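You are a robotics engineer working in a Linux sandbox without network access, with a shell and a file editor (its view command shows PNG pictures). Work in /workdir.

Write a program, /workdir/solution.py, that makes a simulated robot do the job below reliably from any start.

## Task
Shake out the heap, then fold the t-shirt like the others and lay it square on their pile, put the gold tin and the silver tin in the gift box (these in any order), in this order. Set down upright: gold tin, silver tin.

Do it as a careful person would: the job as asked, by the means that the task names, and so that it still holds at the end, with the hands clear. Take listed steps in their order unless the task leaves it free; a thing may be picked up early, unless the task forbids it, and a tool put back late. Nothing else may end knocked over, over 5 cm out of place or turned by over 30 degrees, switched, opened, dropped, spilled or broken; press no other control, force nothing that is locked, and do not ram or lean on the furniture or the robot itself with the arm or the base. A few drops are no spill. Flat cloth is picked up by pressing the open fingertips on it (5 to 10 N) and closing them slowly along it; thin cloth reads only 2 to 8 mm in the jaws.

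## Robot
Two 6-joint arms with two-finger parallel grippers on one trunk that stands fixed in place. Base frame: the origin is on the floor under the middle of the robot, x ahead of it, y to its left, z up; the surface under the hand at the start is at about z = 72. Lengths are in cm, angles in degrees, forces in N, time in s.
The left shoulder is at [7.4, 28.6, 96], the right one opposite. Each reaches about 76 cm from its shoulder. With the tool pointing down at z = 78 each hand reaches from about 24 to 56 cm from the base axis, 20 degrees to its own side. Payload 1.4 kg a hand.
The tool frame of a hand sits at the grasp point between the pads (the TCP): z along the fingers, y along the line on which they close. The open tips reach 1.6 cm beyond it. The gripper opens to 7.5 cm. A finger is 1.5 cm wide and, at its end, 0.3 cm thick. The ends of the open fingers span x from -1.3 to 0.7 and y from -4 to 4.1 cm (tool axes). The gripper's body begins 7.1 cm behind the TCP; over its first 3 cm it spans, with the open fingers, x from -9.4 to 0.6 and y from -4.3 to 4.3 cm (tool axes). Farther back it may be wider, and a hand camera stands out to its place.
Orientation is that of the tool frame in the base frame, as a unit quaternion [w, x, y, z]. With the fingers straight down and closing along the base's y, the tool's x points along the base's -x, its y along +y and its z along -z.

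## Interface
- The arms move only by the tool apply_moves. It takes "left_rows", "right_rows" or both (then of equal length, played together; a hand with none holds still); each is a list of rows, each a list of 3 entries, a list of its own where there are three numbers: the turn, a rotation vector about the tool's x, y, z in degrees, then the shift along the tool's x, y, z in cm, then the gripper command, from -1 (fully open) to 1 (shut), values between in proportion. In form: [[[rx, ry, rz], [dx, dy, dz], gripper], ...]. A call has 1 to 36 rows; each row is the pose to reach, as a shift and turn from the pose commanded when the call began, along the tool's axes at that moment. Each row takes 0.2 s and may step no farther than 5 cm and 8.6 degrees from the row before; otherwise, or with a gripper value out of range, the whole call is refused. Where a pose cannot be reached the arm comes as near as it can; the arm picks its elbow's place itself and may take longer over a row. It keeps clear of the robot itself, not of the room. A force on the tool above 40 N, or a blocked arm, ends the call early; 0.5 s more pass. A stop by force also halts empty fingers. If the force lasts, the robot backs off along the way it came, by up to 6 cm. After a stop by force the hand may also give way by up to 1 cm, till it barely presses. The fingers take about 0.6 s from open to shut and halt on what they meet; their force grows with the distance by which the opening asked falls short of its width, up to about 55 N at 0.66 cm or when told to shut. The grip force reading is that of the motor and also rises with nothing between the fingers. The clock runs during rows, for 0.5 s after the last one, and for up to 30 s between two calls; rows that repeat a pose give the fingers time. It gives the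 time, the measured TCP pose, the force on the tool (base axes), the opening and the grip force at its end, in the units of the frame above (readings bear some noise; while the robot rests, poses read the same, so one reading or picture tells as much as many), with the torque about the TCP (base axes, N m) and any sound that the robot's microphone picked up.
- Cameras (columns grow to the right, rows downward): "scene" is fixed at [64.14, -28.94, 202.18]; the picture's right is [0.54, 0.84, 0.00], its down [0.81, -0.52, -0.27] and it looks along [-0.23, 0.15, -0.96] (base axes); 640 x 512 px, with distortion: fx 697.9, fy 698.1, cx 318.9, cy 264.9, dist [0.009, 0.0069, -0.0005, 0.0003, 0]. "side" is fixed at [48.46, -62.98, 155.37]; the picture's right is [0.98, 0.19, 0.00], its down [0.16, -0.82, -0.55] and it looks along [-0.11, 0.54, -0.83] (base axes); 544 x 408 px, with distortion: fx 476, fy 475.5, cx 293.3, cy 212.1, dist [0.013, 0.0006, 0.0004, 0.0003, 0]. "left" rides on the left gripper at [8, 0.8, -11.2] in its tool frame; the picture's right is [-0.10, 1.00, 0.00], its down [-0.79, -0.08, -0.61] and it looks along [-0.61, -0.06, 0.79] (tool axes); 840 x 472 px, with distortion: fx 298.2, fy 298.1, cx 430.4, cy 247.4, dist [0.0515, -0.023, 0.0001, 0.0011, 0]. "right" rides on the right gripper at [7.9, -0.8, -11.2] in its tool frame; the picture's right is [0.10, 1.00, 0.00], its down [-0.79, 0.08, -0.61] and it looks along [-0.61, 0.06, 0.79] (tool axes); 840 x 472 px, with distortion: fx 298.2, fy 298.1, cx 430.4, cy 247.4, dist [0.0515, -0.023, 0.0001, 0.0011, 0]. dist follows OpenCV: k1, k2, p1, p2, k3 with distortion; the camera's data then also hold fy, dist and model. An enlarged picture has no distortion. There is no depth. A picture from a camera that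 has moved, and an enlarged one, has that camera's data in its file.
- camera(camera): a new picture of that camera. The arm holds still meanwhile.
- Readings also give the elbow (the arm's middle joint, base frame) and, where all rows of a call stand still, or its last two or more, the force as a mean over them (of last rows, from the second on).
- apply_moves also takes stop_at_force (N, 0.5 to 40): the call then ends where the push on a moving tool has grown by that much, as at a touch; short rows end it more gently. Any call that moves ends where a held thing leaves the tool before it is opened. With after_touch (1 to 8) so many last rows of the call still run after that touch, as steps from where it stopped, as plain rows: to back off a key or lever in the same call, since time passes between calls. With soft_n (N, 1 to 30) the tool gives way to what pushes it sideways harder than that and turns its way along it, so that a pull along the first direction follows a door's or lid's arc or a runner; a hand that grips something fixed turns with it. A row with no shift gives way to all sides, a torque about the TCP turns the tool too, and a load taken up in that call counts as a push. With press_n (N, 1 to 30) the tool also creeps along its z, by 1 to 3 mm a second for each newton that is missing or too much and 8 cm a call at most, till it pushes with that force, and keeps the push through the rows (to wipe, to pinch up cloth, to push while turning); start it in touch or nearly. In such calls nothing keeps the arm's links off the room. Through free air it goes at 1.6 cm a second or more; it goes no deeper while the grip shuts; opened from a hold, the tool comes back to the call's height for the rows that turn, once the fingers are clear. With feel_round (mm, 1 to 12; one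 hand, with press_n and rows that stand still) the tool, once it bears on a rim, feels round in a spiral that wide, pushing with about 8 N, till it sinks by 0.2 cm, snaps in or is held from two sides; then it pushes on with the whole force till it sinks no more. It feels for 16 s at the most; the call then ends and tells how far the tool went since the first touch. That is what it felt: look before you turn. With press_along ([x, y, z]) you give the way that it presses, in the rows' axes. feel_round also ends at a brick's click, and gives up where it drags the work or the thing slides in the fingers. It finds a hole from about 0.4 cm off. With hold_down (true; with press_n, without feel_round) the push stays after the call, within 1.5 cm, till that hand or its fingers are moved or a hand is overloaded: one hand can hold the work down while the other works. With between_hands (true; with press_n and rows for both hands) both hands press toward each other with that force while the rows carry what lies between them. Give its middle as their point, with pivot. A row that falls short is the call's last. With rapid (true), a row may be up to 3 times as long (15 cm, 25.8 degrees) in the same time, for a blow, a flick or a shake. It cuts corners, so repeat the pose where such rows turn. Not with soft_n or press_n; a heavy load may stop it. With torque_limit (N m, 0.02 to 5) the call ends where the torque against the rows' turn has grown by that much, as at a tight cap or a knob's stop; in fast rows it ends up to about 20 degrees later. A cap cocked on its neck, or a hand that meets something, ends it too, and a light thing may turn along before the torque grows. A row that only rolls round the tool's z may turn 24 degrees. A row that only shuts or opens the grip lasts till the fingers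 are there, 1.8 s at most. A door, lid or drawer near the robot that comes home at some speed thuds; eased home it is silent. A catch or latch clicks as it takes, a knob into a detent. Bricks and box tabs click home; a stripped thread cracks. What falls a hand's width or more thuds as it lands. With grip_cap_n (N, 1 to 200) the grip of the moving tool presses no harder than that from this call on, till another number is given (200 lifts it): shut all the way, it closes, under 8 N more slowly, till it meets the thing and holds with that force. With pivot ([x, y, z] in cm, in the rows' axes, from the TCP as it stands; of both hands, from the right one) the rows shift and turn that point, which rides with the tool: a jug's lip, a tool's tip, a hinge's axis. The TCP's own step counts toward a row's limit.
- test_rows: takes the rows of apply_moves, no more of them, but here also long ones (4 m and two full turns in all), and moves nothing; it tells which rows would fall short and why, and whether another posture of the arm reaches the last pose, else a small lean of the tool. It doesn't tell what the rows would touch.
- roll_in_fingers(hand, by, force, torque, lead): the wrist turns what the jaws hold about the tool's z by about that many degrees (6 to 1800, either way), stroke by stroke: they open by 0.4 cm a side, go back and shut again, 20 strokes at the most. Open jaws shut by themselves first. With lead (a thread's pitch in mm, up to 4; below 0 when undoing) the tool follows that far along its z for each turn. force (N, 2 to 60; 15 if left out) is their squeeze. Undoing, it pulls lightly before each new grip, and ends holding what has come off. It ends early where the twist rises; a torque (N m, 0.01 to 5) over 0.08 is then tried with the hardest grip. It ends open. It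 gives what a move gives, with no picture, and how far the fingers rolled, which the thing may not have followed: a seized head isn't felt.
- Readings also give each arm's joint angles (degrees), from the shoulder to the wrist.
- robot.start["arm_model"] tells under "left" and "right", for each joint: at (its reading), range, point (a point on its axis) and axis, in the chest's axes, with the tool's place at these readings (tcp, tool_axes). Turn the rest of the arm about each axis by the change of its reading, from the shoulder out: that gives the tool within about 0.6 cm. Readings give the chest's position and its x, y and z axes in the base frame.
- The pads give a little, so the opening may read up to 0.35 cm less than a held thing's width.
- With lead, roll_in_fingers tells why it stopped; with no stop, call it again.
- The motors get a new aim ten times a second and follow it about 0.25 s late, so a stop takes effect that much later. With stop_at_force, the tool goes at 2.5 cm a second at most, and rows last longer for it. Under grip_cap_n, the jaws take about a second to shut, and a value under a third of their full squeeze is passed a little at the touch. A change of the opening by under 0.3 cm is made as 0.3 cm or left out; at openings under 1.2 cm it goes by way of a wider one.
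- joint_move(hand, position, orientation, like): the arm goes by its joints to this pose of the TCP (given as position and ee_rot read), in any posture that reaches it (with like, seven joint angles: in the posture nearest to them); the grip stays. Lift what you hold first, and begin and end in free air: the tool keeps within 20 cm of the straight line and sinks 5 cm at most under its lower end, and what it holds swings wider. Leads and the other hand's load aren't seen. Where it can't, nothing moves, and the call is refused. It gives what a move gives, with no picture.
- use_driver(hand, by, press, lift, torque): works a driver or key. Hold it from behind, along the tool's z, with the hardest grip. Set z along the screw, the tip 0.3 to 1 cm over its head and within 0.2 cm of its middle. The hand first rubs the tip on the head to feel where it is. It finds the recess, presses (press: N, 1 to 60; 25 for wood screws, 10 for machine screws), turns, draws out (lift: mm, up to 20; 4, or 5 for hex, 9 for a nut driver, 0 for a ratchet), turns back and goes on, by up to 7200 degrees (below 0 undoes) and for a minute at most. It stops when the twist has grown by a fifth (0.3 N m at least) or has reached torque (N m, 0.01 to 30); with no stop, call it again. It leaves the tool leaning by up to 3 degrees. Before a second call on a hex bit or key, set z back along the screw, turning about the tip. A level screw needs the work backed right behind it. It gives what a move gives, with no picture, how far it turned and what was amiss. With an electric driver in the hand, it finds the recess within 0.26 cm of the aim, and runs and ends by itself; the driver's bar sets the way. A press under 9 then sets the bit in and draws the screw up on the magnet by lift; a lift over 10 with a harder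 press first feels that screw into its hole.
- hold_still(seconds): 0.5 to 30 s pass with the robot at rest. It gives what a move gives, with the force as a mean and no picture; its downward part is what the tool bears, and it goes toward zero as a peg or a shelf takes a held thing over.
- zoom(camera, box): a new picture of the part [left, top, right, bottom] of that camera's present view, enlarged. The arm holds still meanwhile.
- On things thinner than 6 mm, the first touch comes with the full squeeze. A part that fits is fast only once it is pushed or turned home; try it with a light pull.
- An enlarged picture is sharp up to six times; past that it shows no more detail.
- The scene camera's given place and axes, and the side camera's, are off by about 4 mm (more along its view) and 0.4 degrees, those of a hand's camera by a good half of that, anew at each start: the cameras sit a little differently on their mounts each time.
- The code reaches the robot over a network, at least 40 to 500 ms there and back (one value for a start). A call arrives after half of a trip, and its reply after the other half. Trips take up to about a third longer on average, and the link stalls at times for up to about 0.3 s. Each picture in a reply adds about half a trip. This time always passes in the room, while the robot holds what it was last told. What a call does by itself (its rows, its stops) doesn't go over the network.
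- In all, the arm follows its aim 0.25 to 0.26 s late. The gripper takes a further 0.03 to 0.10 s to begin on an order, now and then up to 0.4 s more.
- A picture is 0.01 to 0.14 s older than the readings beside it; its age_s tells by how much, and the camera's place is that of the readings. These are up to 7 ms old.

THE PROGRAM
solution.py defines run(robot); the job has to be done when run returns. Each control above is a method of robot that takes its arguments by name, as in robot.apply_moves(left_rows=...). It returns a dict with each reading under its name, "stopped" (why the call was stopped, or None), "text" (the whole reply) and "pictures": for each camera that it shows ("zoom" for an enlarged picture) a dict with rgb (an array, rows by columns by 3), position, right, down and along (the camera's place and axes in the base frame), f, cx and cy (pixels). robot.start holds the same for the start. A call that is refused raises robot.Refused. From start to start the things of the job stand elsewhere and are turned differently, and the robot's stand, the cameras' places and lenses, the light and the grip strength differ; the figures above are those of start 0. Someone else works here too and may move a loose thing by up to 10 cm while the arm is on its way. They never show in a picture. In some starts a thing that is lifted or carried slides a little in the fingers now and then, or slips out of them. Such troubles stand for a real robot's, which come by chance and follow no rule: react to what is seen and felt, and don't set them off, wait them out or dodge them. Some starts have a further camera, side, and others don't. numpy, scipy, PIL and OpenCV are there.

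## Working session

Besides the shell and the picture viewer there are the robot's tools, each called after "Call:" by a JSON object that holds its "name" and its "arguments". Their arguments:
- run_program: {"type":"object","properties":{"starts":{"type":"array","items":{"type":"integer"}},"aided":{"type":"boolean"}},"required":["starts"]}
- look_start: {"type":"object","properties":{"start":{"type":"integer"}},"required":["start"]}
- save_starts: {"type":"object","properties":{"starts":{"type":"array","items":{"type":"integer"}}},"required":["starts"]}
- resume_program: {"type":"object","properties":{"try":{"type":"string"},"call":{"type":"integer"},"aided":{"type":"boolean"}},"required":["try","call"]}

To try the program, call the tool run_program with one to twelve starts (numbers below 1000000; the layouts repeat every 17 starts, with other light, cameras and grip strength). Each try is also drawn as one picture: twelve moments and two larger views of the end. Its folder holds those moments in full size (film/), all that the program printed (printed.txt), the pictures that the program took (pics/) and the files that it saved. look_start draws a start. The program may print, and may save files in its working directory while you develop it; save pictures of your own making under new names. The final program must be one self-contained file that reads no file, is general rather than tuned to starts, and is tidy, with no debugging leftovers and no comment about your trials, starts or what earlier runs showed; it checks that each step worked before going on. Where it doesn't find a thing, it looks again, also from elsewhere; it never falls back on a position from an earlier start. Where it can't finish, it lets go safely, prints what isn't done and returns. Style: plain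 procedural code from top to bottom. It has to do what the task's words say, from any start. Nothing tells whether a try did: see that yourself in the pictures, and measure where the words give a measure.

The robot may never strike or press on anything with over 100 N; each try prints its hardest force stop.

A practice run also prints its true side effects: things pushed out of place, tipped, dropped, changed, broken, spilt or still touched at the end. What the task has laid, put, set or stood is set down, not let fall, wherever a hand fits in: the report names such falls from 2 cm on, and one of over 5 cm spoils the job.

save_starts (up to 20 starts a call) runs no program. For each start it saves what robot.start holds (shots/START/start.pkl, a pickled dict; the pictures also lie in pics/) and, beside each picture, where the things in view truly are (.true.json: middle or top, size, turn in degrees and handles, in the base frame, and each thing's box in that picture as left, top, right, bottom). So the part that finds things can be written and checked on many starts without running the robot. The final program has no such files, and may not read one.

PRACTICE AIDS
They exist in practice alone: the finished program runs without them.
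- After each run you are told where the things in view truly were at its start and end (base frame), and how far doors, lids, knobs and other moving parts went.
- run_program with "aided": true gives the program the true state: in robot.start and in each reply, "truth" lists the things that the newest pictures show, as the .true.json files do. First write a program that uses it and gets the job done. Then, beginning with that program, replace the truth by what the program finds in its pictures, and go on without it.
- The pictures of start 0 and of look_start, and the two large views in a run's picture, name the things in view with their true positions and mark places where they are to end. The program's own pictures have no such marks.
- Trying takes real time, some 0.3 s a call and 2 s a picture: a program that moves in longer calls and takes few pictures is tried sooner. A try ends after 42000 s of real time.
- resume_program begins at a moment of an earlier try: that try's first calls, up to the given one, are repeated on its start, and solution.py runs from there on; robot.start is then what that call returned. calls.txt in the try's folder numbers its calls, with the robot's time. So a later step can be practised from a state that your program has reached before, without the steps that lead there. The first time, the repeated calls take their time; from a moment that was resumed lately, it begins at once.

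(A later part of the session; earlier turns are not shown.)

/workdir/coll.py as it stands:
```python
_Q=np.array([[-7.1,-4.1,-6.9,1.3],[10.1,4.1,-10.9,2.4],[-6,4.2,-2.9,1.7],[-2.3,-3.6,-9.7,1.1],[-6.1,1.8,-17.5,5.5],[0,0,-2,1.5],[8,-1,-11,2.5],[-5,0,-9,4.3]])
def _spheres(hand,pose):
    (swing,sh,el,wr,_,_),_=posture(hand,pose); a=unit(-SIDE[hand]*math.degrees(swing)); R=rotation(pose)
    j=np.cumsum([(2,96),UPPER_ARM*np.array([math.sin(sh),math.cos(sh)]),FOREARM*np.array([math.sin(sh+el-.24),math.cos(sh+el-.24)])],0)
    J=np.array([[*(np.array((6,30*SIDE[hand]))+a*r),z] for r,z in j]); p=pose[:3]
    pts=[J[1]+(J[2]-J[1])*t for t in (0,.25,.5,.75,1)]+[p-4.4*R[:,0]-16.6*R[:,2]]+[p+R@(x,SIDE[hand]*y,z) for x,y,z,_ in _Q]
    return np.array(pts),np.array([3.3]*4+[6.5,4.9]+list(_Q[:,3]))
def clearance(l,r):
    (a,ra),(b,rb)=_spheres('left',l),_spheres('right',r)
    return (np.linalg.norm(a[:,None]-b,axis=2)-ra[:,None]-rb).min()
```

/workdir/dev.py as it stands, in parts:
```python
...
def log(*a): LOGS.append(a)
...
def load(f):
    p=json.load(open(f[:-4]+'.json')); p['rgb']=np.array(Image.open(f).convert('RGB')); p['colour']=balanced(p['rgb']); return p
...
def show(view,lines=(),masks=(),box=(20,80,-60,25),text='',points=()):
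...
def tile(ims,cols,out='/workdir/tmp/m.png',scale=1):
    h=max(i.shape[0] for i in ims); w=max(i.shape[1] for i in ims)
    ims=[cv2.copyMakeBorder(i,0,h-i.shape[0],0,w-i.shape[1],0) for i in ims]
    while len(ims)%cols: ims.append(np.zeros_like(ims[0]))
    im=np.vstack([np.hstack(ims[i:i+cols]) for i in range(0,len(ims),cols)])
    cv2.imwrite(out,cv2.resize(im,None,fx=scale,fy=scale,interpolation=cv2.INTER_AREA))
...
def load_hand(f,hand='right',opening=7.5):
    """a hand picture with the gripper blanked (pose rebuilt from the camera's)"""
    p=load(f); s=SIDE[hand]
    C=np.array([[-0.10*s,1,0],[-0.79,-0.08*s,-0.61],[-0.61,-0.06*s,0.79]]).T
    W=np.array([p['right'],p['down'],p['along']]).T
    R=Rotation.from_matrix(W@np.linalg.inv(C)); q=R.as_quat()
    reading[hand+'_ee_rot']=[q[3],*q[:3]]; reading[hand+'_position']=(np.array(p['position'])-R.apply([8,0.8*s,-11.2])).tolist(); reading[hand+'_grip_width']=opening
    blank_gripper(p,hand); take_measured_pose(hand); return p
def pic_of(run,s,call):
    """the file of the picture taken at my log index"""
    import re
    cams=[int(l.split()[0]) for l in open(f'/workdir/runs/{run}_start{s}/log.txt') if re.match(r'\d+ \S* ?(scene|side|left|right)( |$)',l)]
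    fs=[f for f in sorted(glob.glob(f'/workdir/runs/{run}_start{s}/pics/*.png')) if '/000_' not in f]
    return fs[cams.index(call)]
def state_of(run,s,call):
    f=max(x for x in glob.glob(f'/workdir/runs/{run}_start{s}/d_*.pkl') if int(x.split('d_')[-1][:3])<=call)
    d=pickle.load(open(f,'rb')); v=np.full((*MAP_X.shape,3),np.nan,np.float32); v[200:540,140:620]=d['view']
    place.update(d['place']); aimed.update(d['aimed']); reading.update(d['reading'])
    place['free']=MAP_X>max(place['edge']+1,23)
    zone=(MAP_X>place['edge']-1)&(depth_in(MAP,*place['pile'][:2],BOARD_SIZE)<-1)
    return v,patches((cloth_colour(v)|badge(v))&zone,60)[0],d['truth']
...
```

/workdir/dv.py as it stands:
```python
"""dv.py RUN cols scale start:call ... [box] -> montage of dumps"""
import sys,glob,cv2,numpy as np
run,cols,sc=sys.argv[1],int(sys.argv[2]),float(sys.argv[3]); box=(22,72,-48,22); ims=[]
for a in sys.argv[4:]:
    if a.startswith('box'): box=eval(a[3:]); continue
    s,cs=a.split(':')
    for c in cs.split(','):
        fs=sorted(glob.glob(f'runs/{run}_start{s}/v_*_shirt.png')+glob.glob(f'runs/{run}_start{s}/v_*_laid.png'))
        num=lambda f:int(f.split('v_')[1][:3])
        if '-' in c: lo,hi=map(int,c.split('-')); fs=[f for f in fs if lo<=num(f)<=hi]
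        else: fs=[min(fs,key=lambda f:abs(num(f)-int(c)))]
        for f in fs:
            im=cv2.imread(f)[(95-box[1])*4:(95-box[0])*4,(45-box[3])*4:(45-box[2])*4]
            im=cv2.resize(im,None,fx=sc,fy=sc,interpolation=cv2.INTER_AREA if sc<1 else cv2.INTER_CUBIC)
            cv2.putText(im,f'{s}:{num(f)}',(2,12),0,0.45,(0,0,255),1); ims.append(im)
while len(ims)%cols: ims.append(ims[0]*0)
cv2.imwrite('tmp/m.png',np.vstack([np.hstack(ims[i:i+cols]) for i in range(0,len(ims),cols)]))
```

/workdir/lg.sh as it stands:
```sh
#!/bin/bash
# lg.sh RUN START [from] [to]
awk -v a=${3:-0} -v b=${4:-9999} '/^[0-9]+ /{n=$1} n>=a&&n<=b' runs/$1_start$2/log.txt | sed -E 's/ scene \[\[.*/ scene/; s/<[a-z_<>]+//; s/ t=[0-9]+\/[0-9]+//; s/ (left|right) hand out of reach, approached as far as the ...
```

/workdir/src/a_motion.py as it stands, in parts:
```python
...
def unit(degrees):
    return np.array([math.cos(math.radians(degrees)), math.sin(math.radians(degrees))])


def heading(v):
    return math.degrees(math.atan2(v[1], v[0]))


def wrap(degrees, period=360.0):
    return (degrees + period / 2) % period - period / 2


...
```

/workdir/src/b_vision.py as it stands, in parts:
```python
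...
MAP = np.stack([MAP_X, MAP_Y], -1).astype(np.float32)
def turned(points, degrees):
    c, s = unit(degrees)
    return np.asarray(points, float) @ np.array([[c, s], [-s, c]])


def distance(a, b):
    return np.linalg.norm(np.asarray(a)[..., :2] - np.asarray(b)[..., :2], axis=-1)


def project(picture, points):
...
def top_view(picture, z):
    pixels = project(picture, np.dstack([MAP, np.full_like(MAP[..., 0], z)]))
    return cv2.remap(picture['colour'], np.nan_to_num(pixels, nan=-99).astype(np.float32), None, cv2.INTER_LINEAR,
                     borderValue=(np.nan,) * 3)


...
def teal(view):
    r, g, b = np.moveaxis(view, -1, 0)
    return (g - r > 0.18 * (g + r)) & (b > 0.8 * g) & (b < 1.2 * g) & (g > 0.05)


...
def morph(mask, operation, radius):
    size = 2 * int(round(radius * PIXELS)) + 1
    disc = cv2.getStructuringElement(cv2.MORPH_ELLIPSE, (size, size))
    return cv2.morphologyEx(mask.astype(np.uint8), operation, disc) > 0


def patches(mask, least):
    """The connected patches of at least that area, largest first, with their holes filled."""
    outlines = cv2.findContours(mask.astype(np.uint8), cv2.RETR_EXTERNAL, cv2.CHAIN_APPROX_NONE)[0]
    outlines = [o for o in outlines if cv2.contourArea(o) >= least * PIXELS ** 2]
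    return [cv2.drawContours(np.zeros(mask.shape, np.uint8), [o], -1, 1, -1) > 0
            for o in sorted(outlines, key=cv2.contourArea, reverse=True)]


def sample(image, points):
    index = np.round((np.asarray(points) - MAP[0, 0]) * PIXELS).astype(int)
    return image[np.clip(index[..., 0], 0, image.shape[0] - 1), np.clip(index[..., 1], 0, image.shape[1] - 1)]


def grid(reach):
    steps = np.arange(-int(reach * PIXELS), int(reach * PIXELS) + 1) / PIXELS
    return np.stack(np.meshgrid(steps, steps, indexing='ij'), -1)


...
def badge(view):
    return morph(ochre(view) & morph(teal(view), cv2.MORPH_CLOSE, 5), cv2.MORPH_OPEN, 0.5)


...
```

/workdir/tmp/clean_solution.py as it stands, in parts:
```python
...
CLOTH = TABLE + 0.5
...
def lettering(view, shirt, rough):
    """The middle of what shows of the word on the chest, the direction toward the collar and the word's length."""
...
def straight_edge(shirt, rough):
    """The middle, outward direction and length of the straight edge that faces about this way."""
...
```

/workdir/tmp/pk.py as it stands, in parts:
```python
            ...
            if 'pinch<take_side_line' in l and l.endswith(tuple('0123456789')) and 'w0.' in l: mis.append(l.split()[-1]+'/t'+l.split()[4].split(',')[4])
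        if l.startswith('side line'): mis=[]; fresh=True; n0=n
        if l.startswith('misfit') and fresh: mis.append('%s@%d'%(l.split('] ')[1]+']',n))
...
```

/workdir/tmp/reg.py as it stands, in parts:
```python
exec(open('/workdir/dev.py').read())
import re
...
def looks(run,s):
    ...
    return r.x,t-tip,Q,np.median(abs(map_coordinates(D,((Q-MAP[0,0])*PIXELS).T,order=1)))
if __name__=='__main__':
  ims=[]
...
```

View /workdir/tmp/m.png

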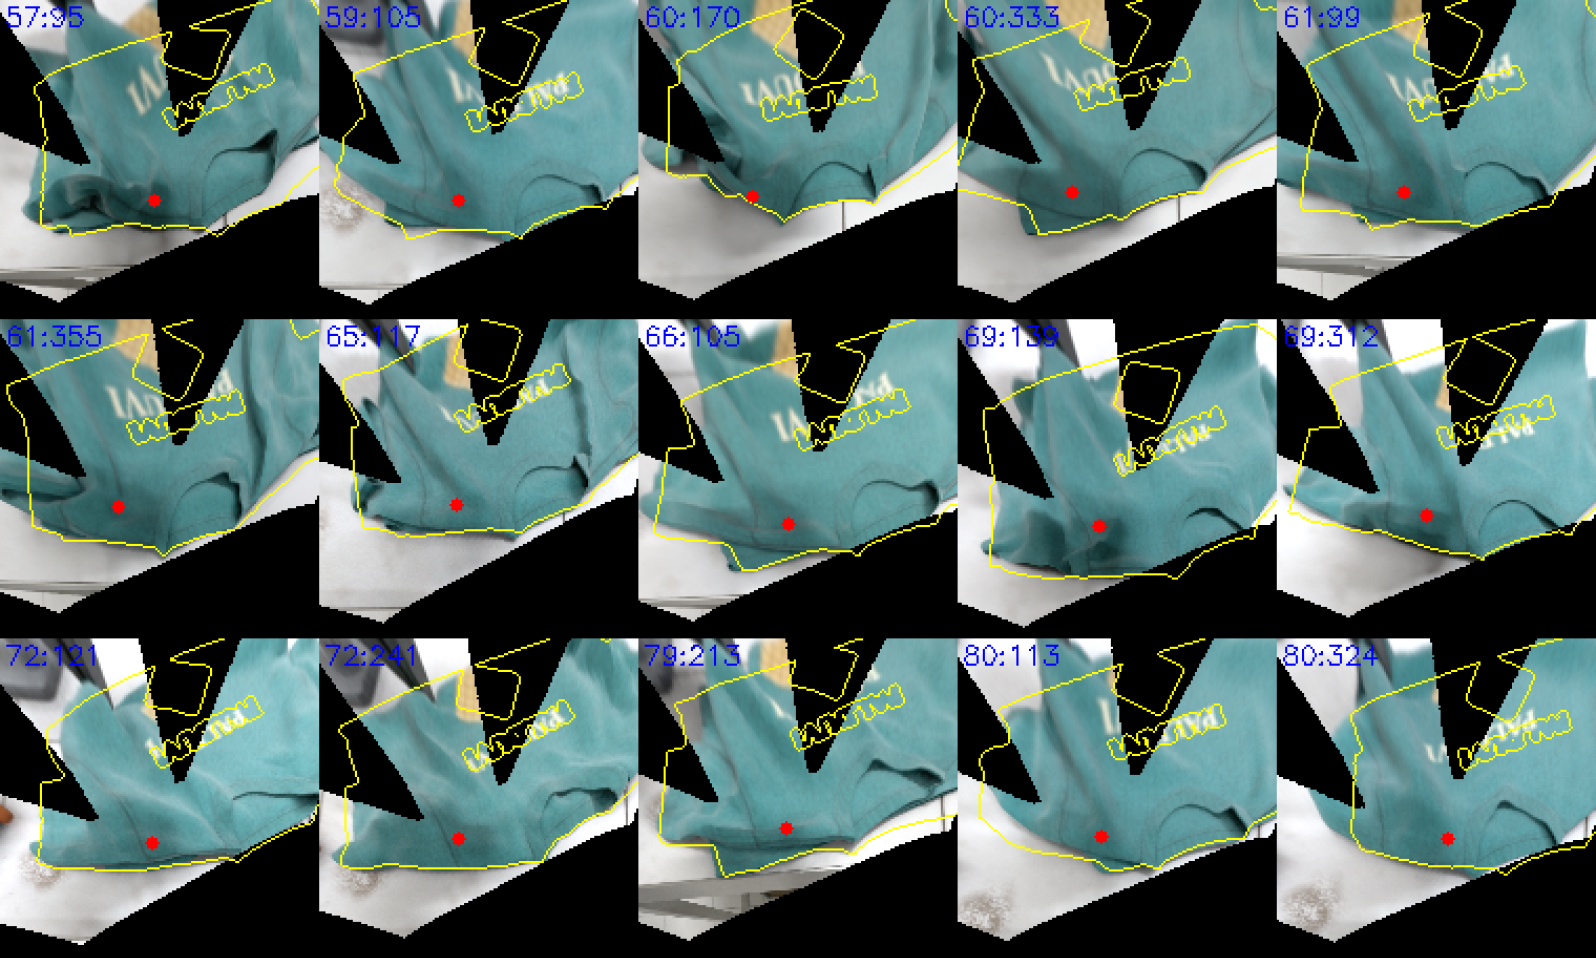

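```bash
cd /workdir && cat > tmp/ax.py <<'E'
exec(open('/workdir/dev.py').read())
import re
def cases(key,runs=('038','048','050','054','058')):
    for run in runs:
        for d in sorted(glob.glob(f'/workdir/runs/{run}_start*')):
            s=int(d.split('start')[1]); n=0
            for l in open(d+'/log.txt'):
                m=re.match(r'(\d+) ',l)
                if m: n=int(m[1])
                if re.match(key,l) and glob.glob(f'{d}/d_{n:03d}*.pkl'): yield run,s,n
if __name__=='__main__':
  R=[]; ims=[]
  for run,s,n in cases('side line'):
    v,sh,t=state_of(run,s,n); sh=patches(morph(sh,cv2.MORPH_CLOSE,.5),60)[0]
    _,a,_=straight_edge(sh,20); chest,up,length=lettering(v,sh,a+180)
    B=MAP[badge(v)&sh]; loc=turned(B-chest,-up)
    neck=np.array(t['neck'][:2]); tr=wrap(heading(neck-chest)-a-180)
    R.append((tr,up-a-180,wrap(heading(chest-B.mean(0))-a-180)))
    print(run,s,n,'true %.0f word %.0f badge %.0f'%R[-1],'dist %.1f'%distance(neck,chest))
    c=chest.astype(int); ims.append(show(np.clip(v*1.7,0,1.15),box=(c[0]-19,c[0]+9,c[1]-24,c[1]+16),text=f'{s}:{n}',points=[neck]))
  R=np.array(R); print('foot',R[:,0].mean(),R[:,0].std(),'word',(R[:,0]-R[:,1]).std(),'badge',(R[:,0]-R[:,2]).mean(),(R[:,0]-R[:,2]).std())
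  A=np.c_[R[:,1:],np.ones(len(R))]; k=np.linalg.lstsq(A,R[:,0],rcond=None)[0]; print(k,(A@k-R[:,0]).std())
  tile(ims[-24:],6,scale=1.7)
E
python3 tmp/ax.py
```

```text
038 11 134 true -2 word 7 badge 4 dist 14.2
038 3 116 true 2 word 2 badge 1 dist 14.2
038 9 132 true 2 word 2 badge -1 dist 15.9
048 0 109 true 2 word 1 badge 5 dist 14.5
048 10 292 true 0 word 1 badge 2 dist 15.5
048 12 120 true 9 word 3 badge 5 dist 13.9
048 15 95 true 1 word 3 badge 4 dist 14.7
048 7 320 true -4 word -11 badge -11 dist 14.1
048 8 108 true -2 word 3 badge 4 dist 13.2
048 8 235 true 2 word -2 badge -1 dist 13.4
048 9 136 true -3 word 3 badge 1 dist 14.8
050 39 168 true -4 word -3 badge nan dist 14.2
050 41 128 true -3 word -6 badge -5 dist 13.3
050 41 274 true -0 word -3 badge 1 dist 14.1
050 42 142 true -5 word 4 badge 5 dist 14.1
050 42 240 true -5 word 4 badge 1 dist 13.0
054 51 110 true 3 word 2 badge nan dist 14.8
054 52 242 true -5 word 5 badge nan dist 15.7
054 52 347 true -1 word 4 badge nan dist 14.4
054 53 151 true -1 word 5 badge 5 dist 14.3
054 56 211 true -0 word 1 badge 0 dist 14.5
054 58 163 true -8 word -8 badge -9 dist 14.1
054 58 367 true -1 word -4 badge -4 dist 14.3
058 57 88 true -7 word 8 badge nan dist 14.5
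058 59 98 true -0 word 2 badge 3 dist 14.8
058 60 163 true -20 word -6 badge -9 dist 13.0
058 60 326 true -11 word -3 badge nan dist 14.2
058 61 92 true 2 word -2 badge nan dist 14.9
058 61 348 true -13 word -1 badge nan dist 14.0
058 65 110 true -5 word 3 badge 3 dist 13.9
058 66 98 true 2 word 3 badge 4 dist 15.5
058 69 132 true 4 word 9 badge 7 dist 14.4
058 69 305 true -2 word -0 badge 1 dist 14.6
058 72 114 true 9 word 5 badge 9 dist 14.9
058 72 234 true 7 word 5 badge 13 dist 12.8
058 79 206 true 5 word 6 badge 9 dist 14.3
058 80 106 true 1 word 1 badge nan dist 14.0
058 80 317 true -2 word 4 badge -2 dist 14.2
foot -1.4701655693716933 5.5265479050525546 word 5.427382094541846 badge nan nan
 ** On entry to DLASCL parameter number  4 had an illegal value
 ** On entry to DLASCL parameter number  4 had an illegal value/workdir/tmp/ax.py:18: RuntimeWarning: Mean of empty slice.
  R.append((tr,up-a-180,wrap(heading(chest-B.mean(0))-a-180)))
numpy/_core/_methods.py:136: RuntimeWarning: invalid value encountered in divide
  ret = um.true_divide(
Traceback (most recent call last):
  File "/workdir/tmp/ax.py", line 22, in <module>
    A=np.c_[R[:,1:],np.ones(len(R))]; k=np.linalg.lstsq(A,R[:,0],rcond=None)[0]; print(k,(A@k-R[:,0]).std())
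                                        ~~~~~~~~~~~~~~~^^^^^^^^^^^^^^^^^^^^^
numpy.linalg.LinAlgError: SVD did not converge in Linear Least Squares
```

View /workdir/tmp/m.png

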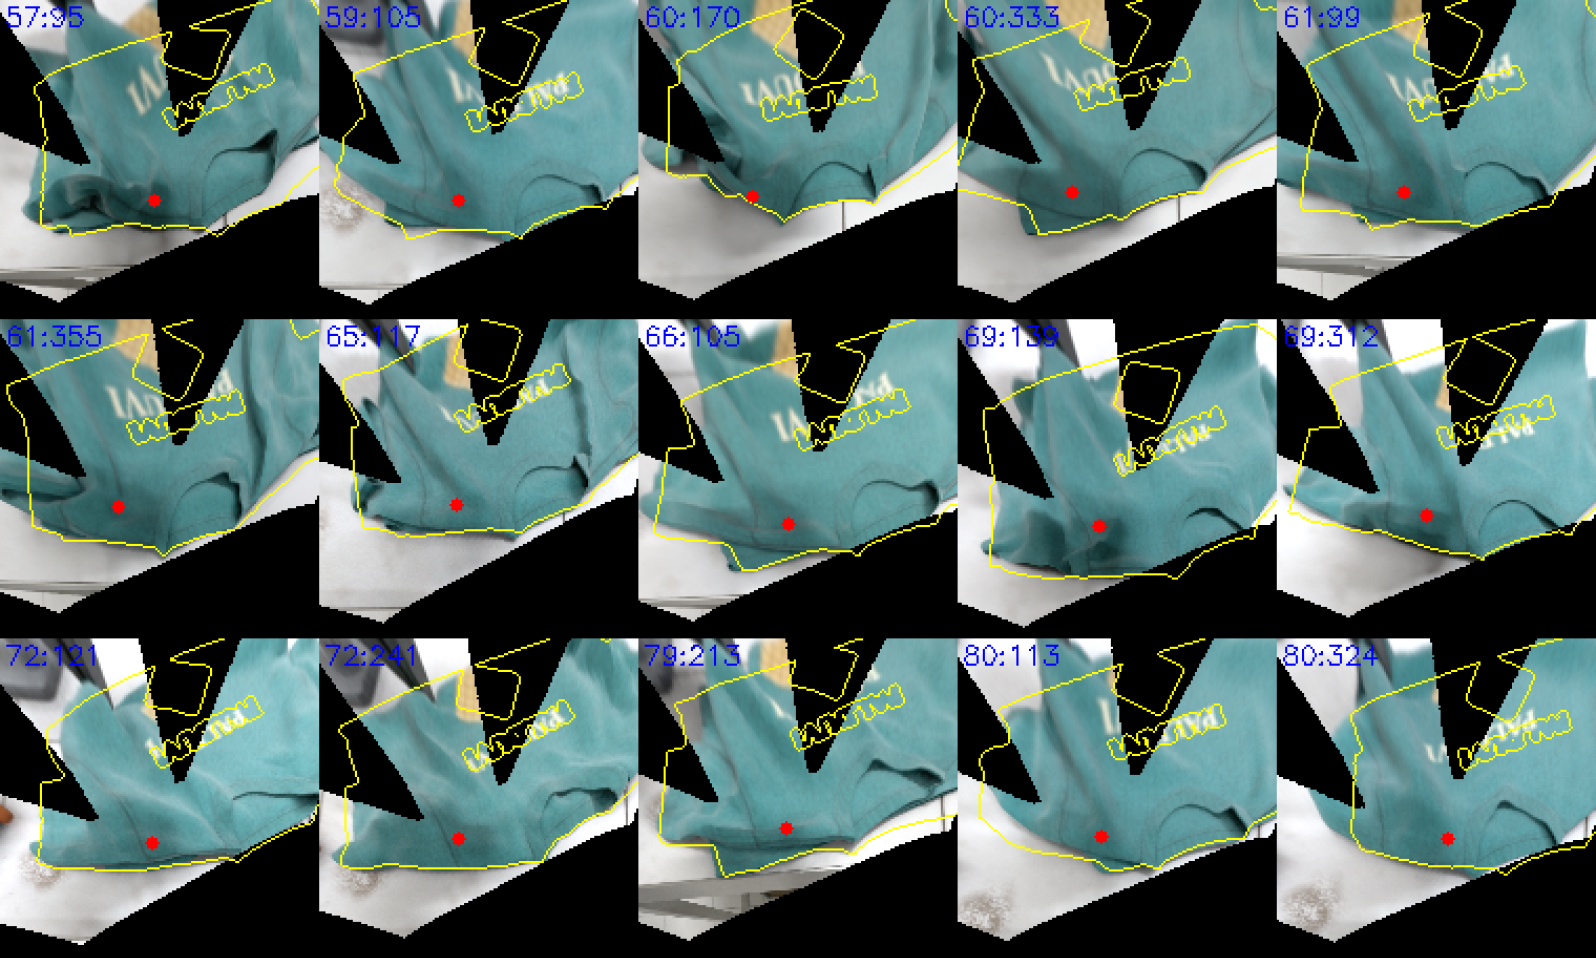

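```bash
cd /workdir && cat > tmp/col.py <<'E'
__name__='x'; exec(open('/workdir/tmp/reg.py').read())
def neck_near(view, near, downward):
    shade = np.where(teal(view), np.log(view[..., 1] + 0.05), np.nan).astype(np.float32)
    spots = near + grid(5)
    def rim(angle):
        inner, middle, outer = (sample(shade, spots + turned(unit(angle) * (r - SQ, r), downward)) for r in (R-.6, R, R+.6))
        return np.clip(np.nan_to_num(np.minimum(inner, outer) - middle), 0, CAP)
    score = np.mean([cv2.dilate(rim(a), np.ones((3, 3))) for a in range(-80, 81, 8)], 0) * np.exp(-distance(spots, near) ** 2 / 150)
    return spots[score == score.max()][0], score.max()
R,SQ,CAP=map(float,sys.argv[1:4])
ims=[]
for run in('054','058'):
  for d in sorted(glob.glob(f'runs/{run}_start*')):
    s=int(d.split('start')[1])
    for o in looks(run,s):
        if 'side_lineright' not in o['fn']+o['hand']: continue
        view,sh,t=state_of(run,s,o['n']); _,a,_=straight_edge(sh,20)
        p=load_hand(pic_of(run,s,o['n']),o['hand']); c=np.round(o['spot']).astype(int)
        v=top_view(p,CLOTH); spot=o['spot']+o['mis']; near=spot+turned((-3,-11.5),a)
        q,sc=neck_near(v,near,a); print(s,o['n'],np.round(turned(q-spot,-a),1),'%.3f'%sc,end=' | ')
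        arc=np.array([q+turned(unit(f)*(R-SQ,R),a) for f in range(-80,81,20)])
        im=cv2.resize(show(v**.7,box=(c[0]-8,c[0]+14,c[1]-22,c[1]+8),text=f"{s}:{o['n']}",points=[spot]),None,fx=2.3,fy=2.3)
        for w in arc: cv2.circle(im,(int((c[1]+8-w[1])*9.2),int((c[0]+14-w[0])*9.2)),1,(0,255,255),-1)
        ims.append(im)
tile(ims,6)
E
python3 tmp/col.py 5.2 0.7 0.1
```

```text
51 117 [ -3.  -12.3] 0.092 | 52 249 [ -5.2 -12.6] 0.083 | 52 354 [-4.7 -9.4] 0.084 | 53 158 [ -4.1 -12. ] 0.075 | 56 218 [ -3.2 -11.2] 0.082 | 58 170 [-2.8 -9.7] 0.098 | 58 374 [-2.6 -9.8] 0.085 | 57 95 [ -1.8 -11.1] 0.080 | 59 105 [ -5.6 -10.6] 0.089 | 60 170 [-4.1 -9.3] 0.096 | 60 333 [-3.4 -9.7] 0.080 | 61 99 [-5.3 -9.9] 0.085 | 61 355 [ -5.1 -10.5] 0.080 | 65 117 [ -4.6 -10.8] 0.085 | 66 105 [ -3.4 -11.9] 0.079 | 69 139 [ -6.7 -10.6] 0.070 | 69 312 [-6.2 -9.2] 0.076 | 72 121 [ -4.  -12.4] 0.083 | 72 241 [ -4.1 -14.3] 0.089 | 79 213 [ -1.4 -13.1] 0.072 | 80 113 [ -4.6 -10.7] 0.089 | 80 324 [-3.2 -6.4] 0.071 | 
```

View /workdir/tmp/m.png

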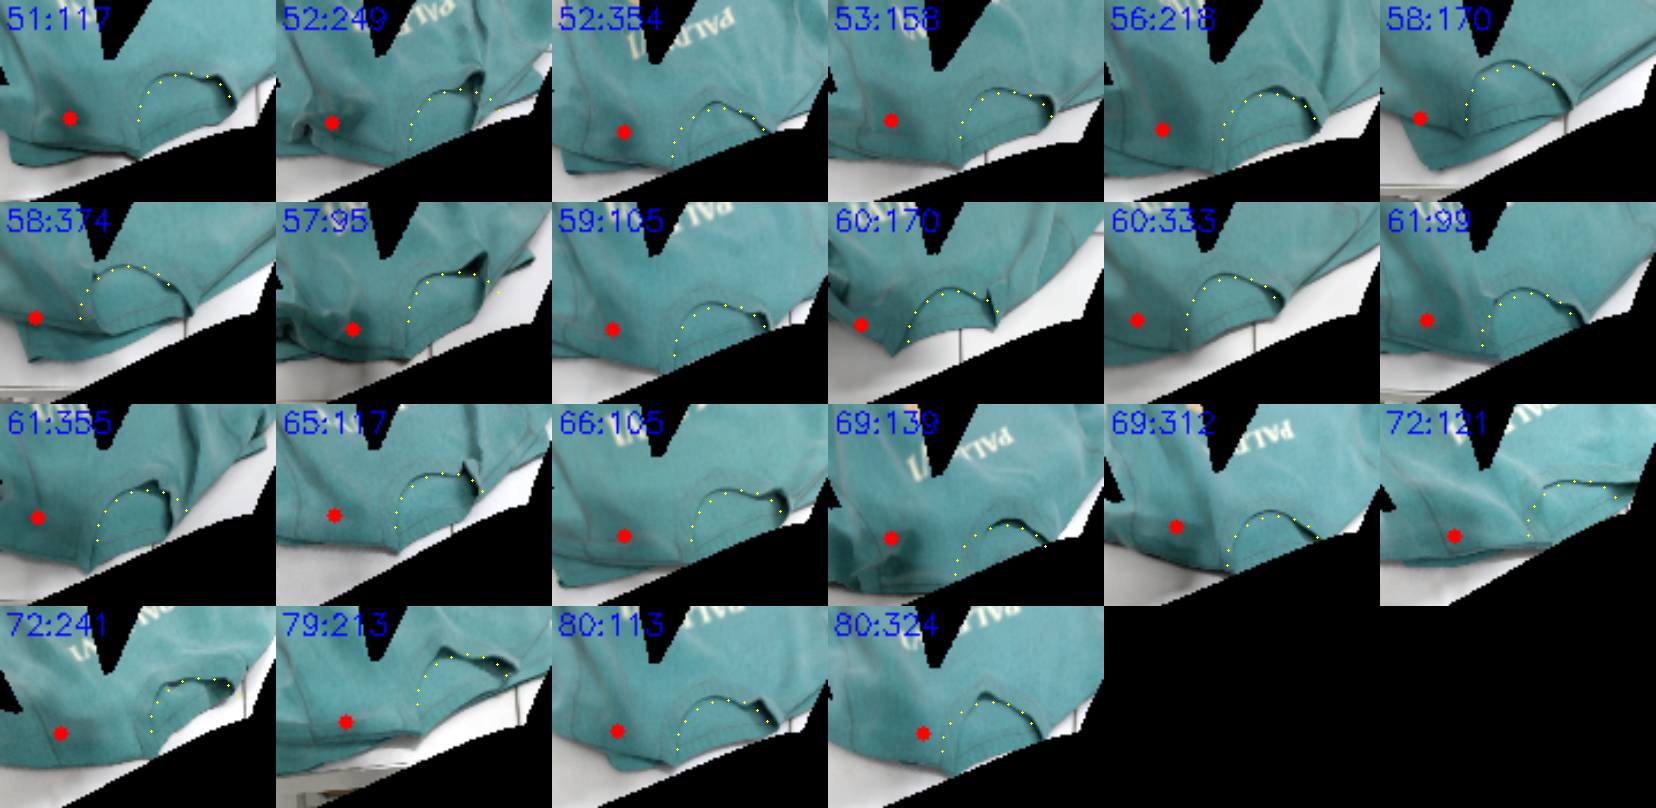

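```bash
cd /workdir && python3 - <<'E'
import re,glob,numpy as np
def hands(l):
    o={}
    for h,p,e,F,w in re.findall(r'([lr]) ([-0-9.,]+) e(\S+) \S+ F(\S+) w(\S+)',l):
        o[h]=(np.float64(p.split(',')[:3])+np.float64(e.split(',')),np.float64(F.split(',')),float(w))
    return o
for d in sorted(glob.glob('runs/05[48]_start*')):
    out=[];n=0
    for l in open(d+'/log.txt'):
        m=re.match(r'(\d+) (\S+)',l)
        if m:
            n=m[1]
            if 'turn_over' in m[2] and m[2].startswith(('pinch','carry','turn')):
                H=hands(l)
                if len(H)==2 and H['l'][2]<2: out.append('%.1f/%.0f'%(np.linalg.norm(H['l'][0]-H['r'][0]),H['r'][1][1]-H['l'][1][1])+(' w%.2f,%.2f'%(H['l'][2],H['r'][2]) if 'pinch' in m[2] else ''))
        if l.startswith('HALF'):
            v=np.float64(re.findall(r'-?[0-9.]+',l))
            if v[2]>90: out=['len %.0f'%v[3]]
            else: print(d[5:],n,*out,'-> len %.0f ang %.0f'%(v[3],v[2]))
E
```

```text
054_start51 110 len 33 28.8/0 w0.38,0.19 31.3/2 32.1/2 31.4/-0 -> len 34 ang 15
054_start52 242 len 33 30.1/3 w0.31,0.22 32.3/4 32.4/2 30.9/-1 -> len 34 ang 18
054_start52 347 len 33 28.5/0 w0.50,0.34 31.2/5 31.2/5 32.0/2 -> len 34 ang 17
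054_start53 151 len 33 28.6/3 w0.31,0.24 30.9/6 31.4/7 30.7/1 -> len 35 ang 13
054_start56 211 len 34 28.3/0 w0.34,0.20 31.1/3 31.3/7 31.4/3 -> len 34 ang 13
054_start58 163 len 35 31.4/2 w0.27,0.34 32.1/1 33.0/3 30.7/1 -> len 34 ang 22
054_start58 367 len 36 30.9/3 w0.14,0.31 32.3/0 32.9/3 30.6/2 -> len 32 ang 21
058_start57 88 len 30 28.4/0 w0.25,0.26 31.0/7 31.6/5 31.6/6 -> len 33 ang 18
058_start59 98 len 35 29.7/1 w0.33,0.30 31.5/4 31.7/6 31.9/5 -> len 36 ang 18
058_start60 163 len 30 29.6/2 w0.49,0.25 32.6/2 32.6/3 30.6/-1 -> len 30 ang 18
058_start60 326 len 33 29.5/2 w0.30,0.49 31.7/4 31.5/5 32.3/5 -> len 34 ang 20
058_start61 92 len 32 28.3/1 w0.24,0.31 31.4/4 31.5/4 31.7/1 -> len 34 ang 20
058_start61 348 len 33 28.9/1 w0.42,0.29 30.8/4 31.5/5 31.5/1 -> len 34 ang 19
058_start65 110 len 33 30.2/-1 w0.17,0.24 31.8/1 32.2/3 31.3/1 -> len 34 ang 23
058_start66 98 len 35 28.3/0 w0.59,0.42 31.1/4 31.4/5 31.5/2 -> len 35 ang 18
058_start69 132 len 31 29.8/1 w0.39,0.39 31.7/2 32.2/5 32.1/0 -> len 34 ang 17
058_start69 305 len 35 29.7/1 w0.43,0.35 30.6/2 31.8/3 32.1/2 -> len 35 ang 17
058_start72 114 len 39 27.6/-1 w0.17,0.20 31.0/3 32.3/6 31.9/2 -> len 32 ang 23
058_start72 234 len 35 27.1/-1 w0.24,0.27 30.4/7 31.2/7 32.0/7 -> len 32 ang 22
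058_start72 341 len 34 28.4/2 w0.20,0.20 32.1/2 33.0/0 29.9/0 -> len 39 ang 16
058_start79 206 len 35 27.3/0 w0.36,0.29 30.4/5 30.9/7 30.5/4 -> len 36 ang 18
058_start80 106 len 34 31.5/1 w0.36,0.29 32.2/2 32.7/2 30.7/-2 -> len 34 ang 17
058_start80 317 len 34 30.7/0 w0.26,0.19 31.8/0 32.6/2 31.2/-3 -> len 33 ang 18
```

```bash
cd /workdir && python3 dv.py 058 6 1.05 'box(24,70,-46,20)' 72:92,96,102,212,216,222,319,323,329 60:141,145,151 61:70,74,80 57:66,70,76 69:108,112,119 79:184,188,194; W=190 ./lg.sh 058 72 329 341 | grep -v let_go
```

```text
329 see_shirt scene
HALF [41.2, -11.5] 179.54 34.31 [21.5, 23.25, 22.62]
330 pinch l 41.3,3.8,78.9,-90,0,0 e0.8,-0.1,0.5 1° F-1,1,0 w7.31 | r 40.3,-26.8,78.9,90,0,0 e0.2,0.3,2.0 2° F1,-0,1 w7.28
331 measure_misfit left
misfit left [41.3, 3.8] [-0.0, -2.5] 9.44
332 measure_misfit right
misfit right [40.3, -26.8] [-0.8, -0.0] 16.77
333 pinch l 41.3,1.3,77.1,-90,0,0 e-0.4,0.4,-0.6 1° F-1,1,0 w3.94 | r 39.5,-26.8,77.1,90,0,0 e0.1,0.0,-0.1 2° F-1,0,-1 w3.98
334 pinch l 41.3,1.3,76.4,-90,0,0 e0.0,0.2,-1.2 2° F1,-2,-1 w0.20 | r 39.5,-26.8,76.4,90,0,0 e-0.4,-0.0,-1.0 0° F-0,-0,-1 w0.20
335 carry l 38.0,1.5,101.0,-42,16,-48 e-0.0,-1.1,0.4 1° F2,-2,1 w0.20 | r 38.0,-31.5,101.0,-3,8,93 e-0.2,-0.2,-0.2 1° F-1,0,-2 w0.20
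336 turn_over l 16.0,1.5,93.0,-71,-6,-19 e3.7,-0.1,8.1 16° F-1,-0,-0 w0.20 | r 16.0,-31.5,93.0,-9,3,99 e4.1,-0.1,8.0 0° F-1,0,-0 w0.20
    TEXT  (row 8: joint 4 at its end (1 is at the shoulder); short by 0.5 cm and 4.0 degrees)
337 carry l 50.0,1.1,74.2,-33,14,-37 e0.4,0.1,1.0 1° F1,0,4 w0.20 | r 60.2,-27.1,74.2,3,6,107 e0.2,0.1,0.7 1° F-3,0,0 w0.20
340 park l 26.0,42.0,100.0,31,6,0 e-0.6,-0.2,0.1 1° F1,0,-0 w2.99 | r 22.0,-54.0,100.0,-56,8,0 e-0.1,-0.2,0.9 1° F-1,1,-1 w2.99
341 see_shirt scene
HALF [54.7, -13.4] 15.51 39.38 [17.12, 26.5, 24.0]
```

View /workdir/tmp/m.png

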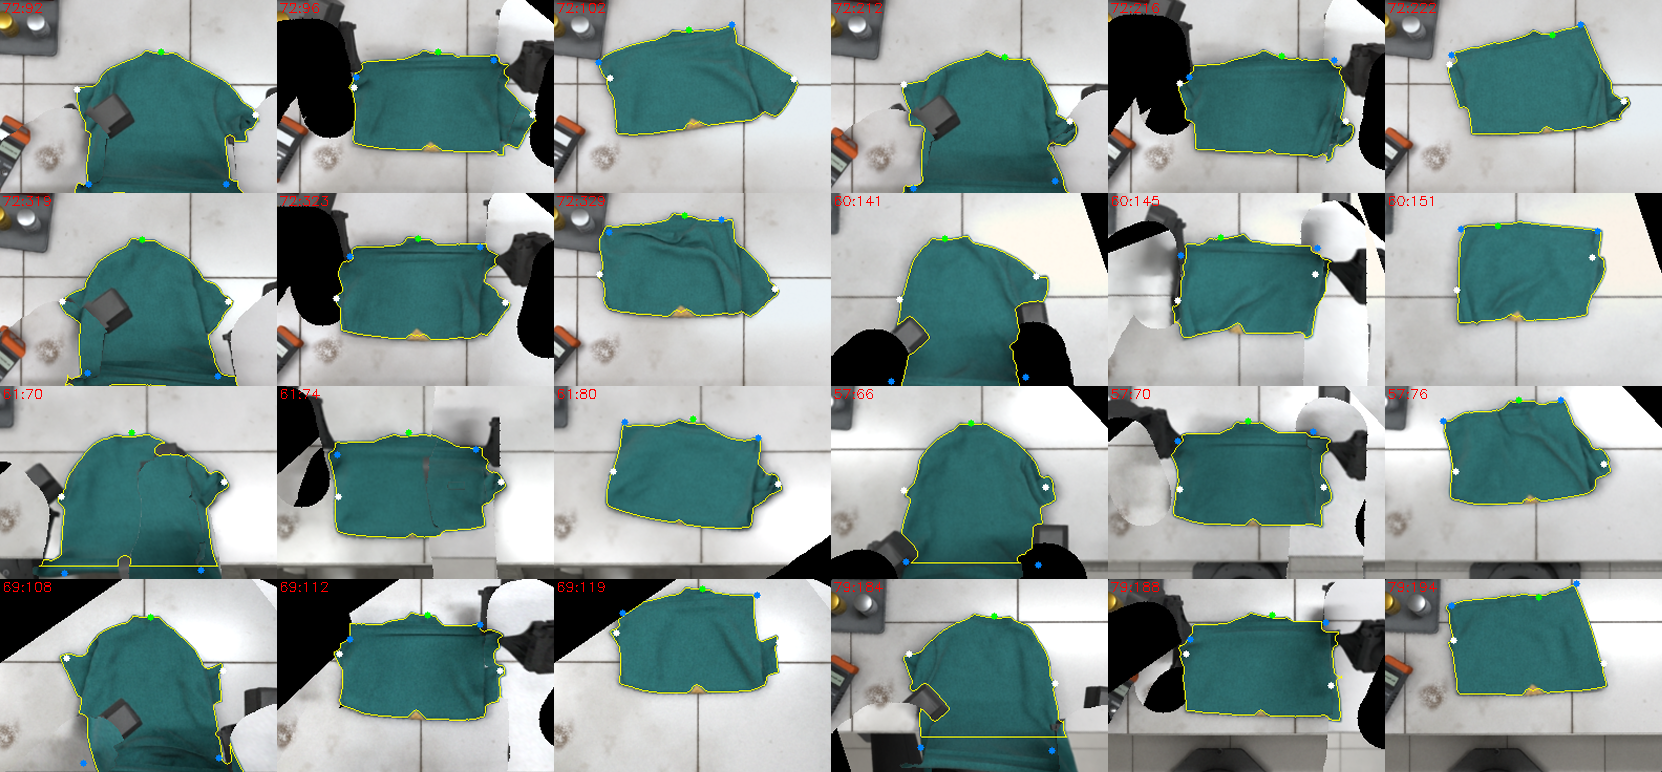

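```bash
cd /workdir && ls runs/058_start72/pics | sed -n 8,14p; cat > tmp/rd2.py <<'E'
exec(open('/workdir/dev.py').read())
import re
B={1:(34,29),2:(34,34),3:(34,34),4:(34,19),5:(39,39),6:(39,29),7:(39,24),8:(39,19),9:(29,34),10:(39,29),11:(44,19),12:(29,24),13:(39,19),14:(34,29),15:(39,29),0:(39,24)}
run=sys.argv[1]
for s in map(int,sys.argv[2:]):
    b=np.array(B[s%17]); P=b+grid(13); out=[]; last=None
    for l in open(f'runs/{run}_start{s}/log.txt'):
        m=re.match(r'(\d+) (\S*) ?scene',l)
        if not m: continue
        p=load(pic_of(run,s,int(m[1]))); px=project(p,np.dstack([P,np.full(P.shape[:2],76)]))
        v=cv2.remap(p['colour'],np.float32(np.nan_to_num(px,nan=-9)),None,1); o=(v[...,0]>1.7*v[...,1])&(v[...,1]>1.5*v[...,2])&(P[...,0]>b[0])
        if o.sum()>80:
            c=P[o].mean(0)
            if last is None or distance(c,last)>0.5: out.append('(%s)%s:%s/%d'%(prev if last is not None else '',m[1],np.round(c,1),o.sum())); last=c
            prev=m[1]
    print(s,*out)
E
python3 tmp/rd2.py 058 72 64 80
```

```text
000_side.png
002_scene.json
002_scene.png
003_scene.json
003_scene.png
005_left.json
005_left.png
72 ()2:[39.5 14.7]/156 (114)133:[36.5 15.4]/163 (165)211:[37.4 16.5]/92 (211)215:[36.5 15.4]/160 (234)253:[35.7 16.1]/130 (284)318:[36.3 16.8]/84 (318)322:[35.7 16. ]/127
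64 ()2:[44.2 15.6]/184 (3)21:[44.9 17.3]/184
80 ()2:[34.2 20.3]/189 (317)336:[33.6 20.5]/191
```

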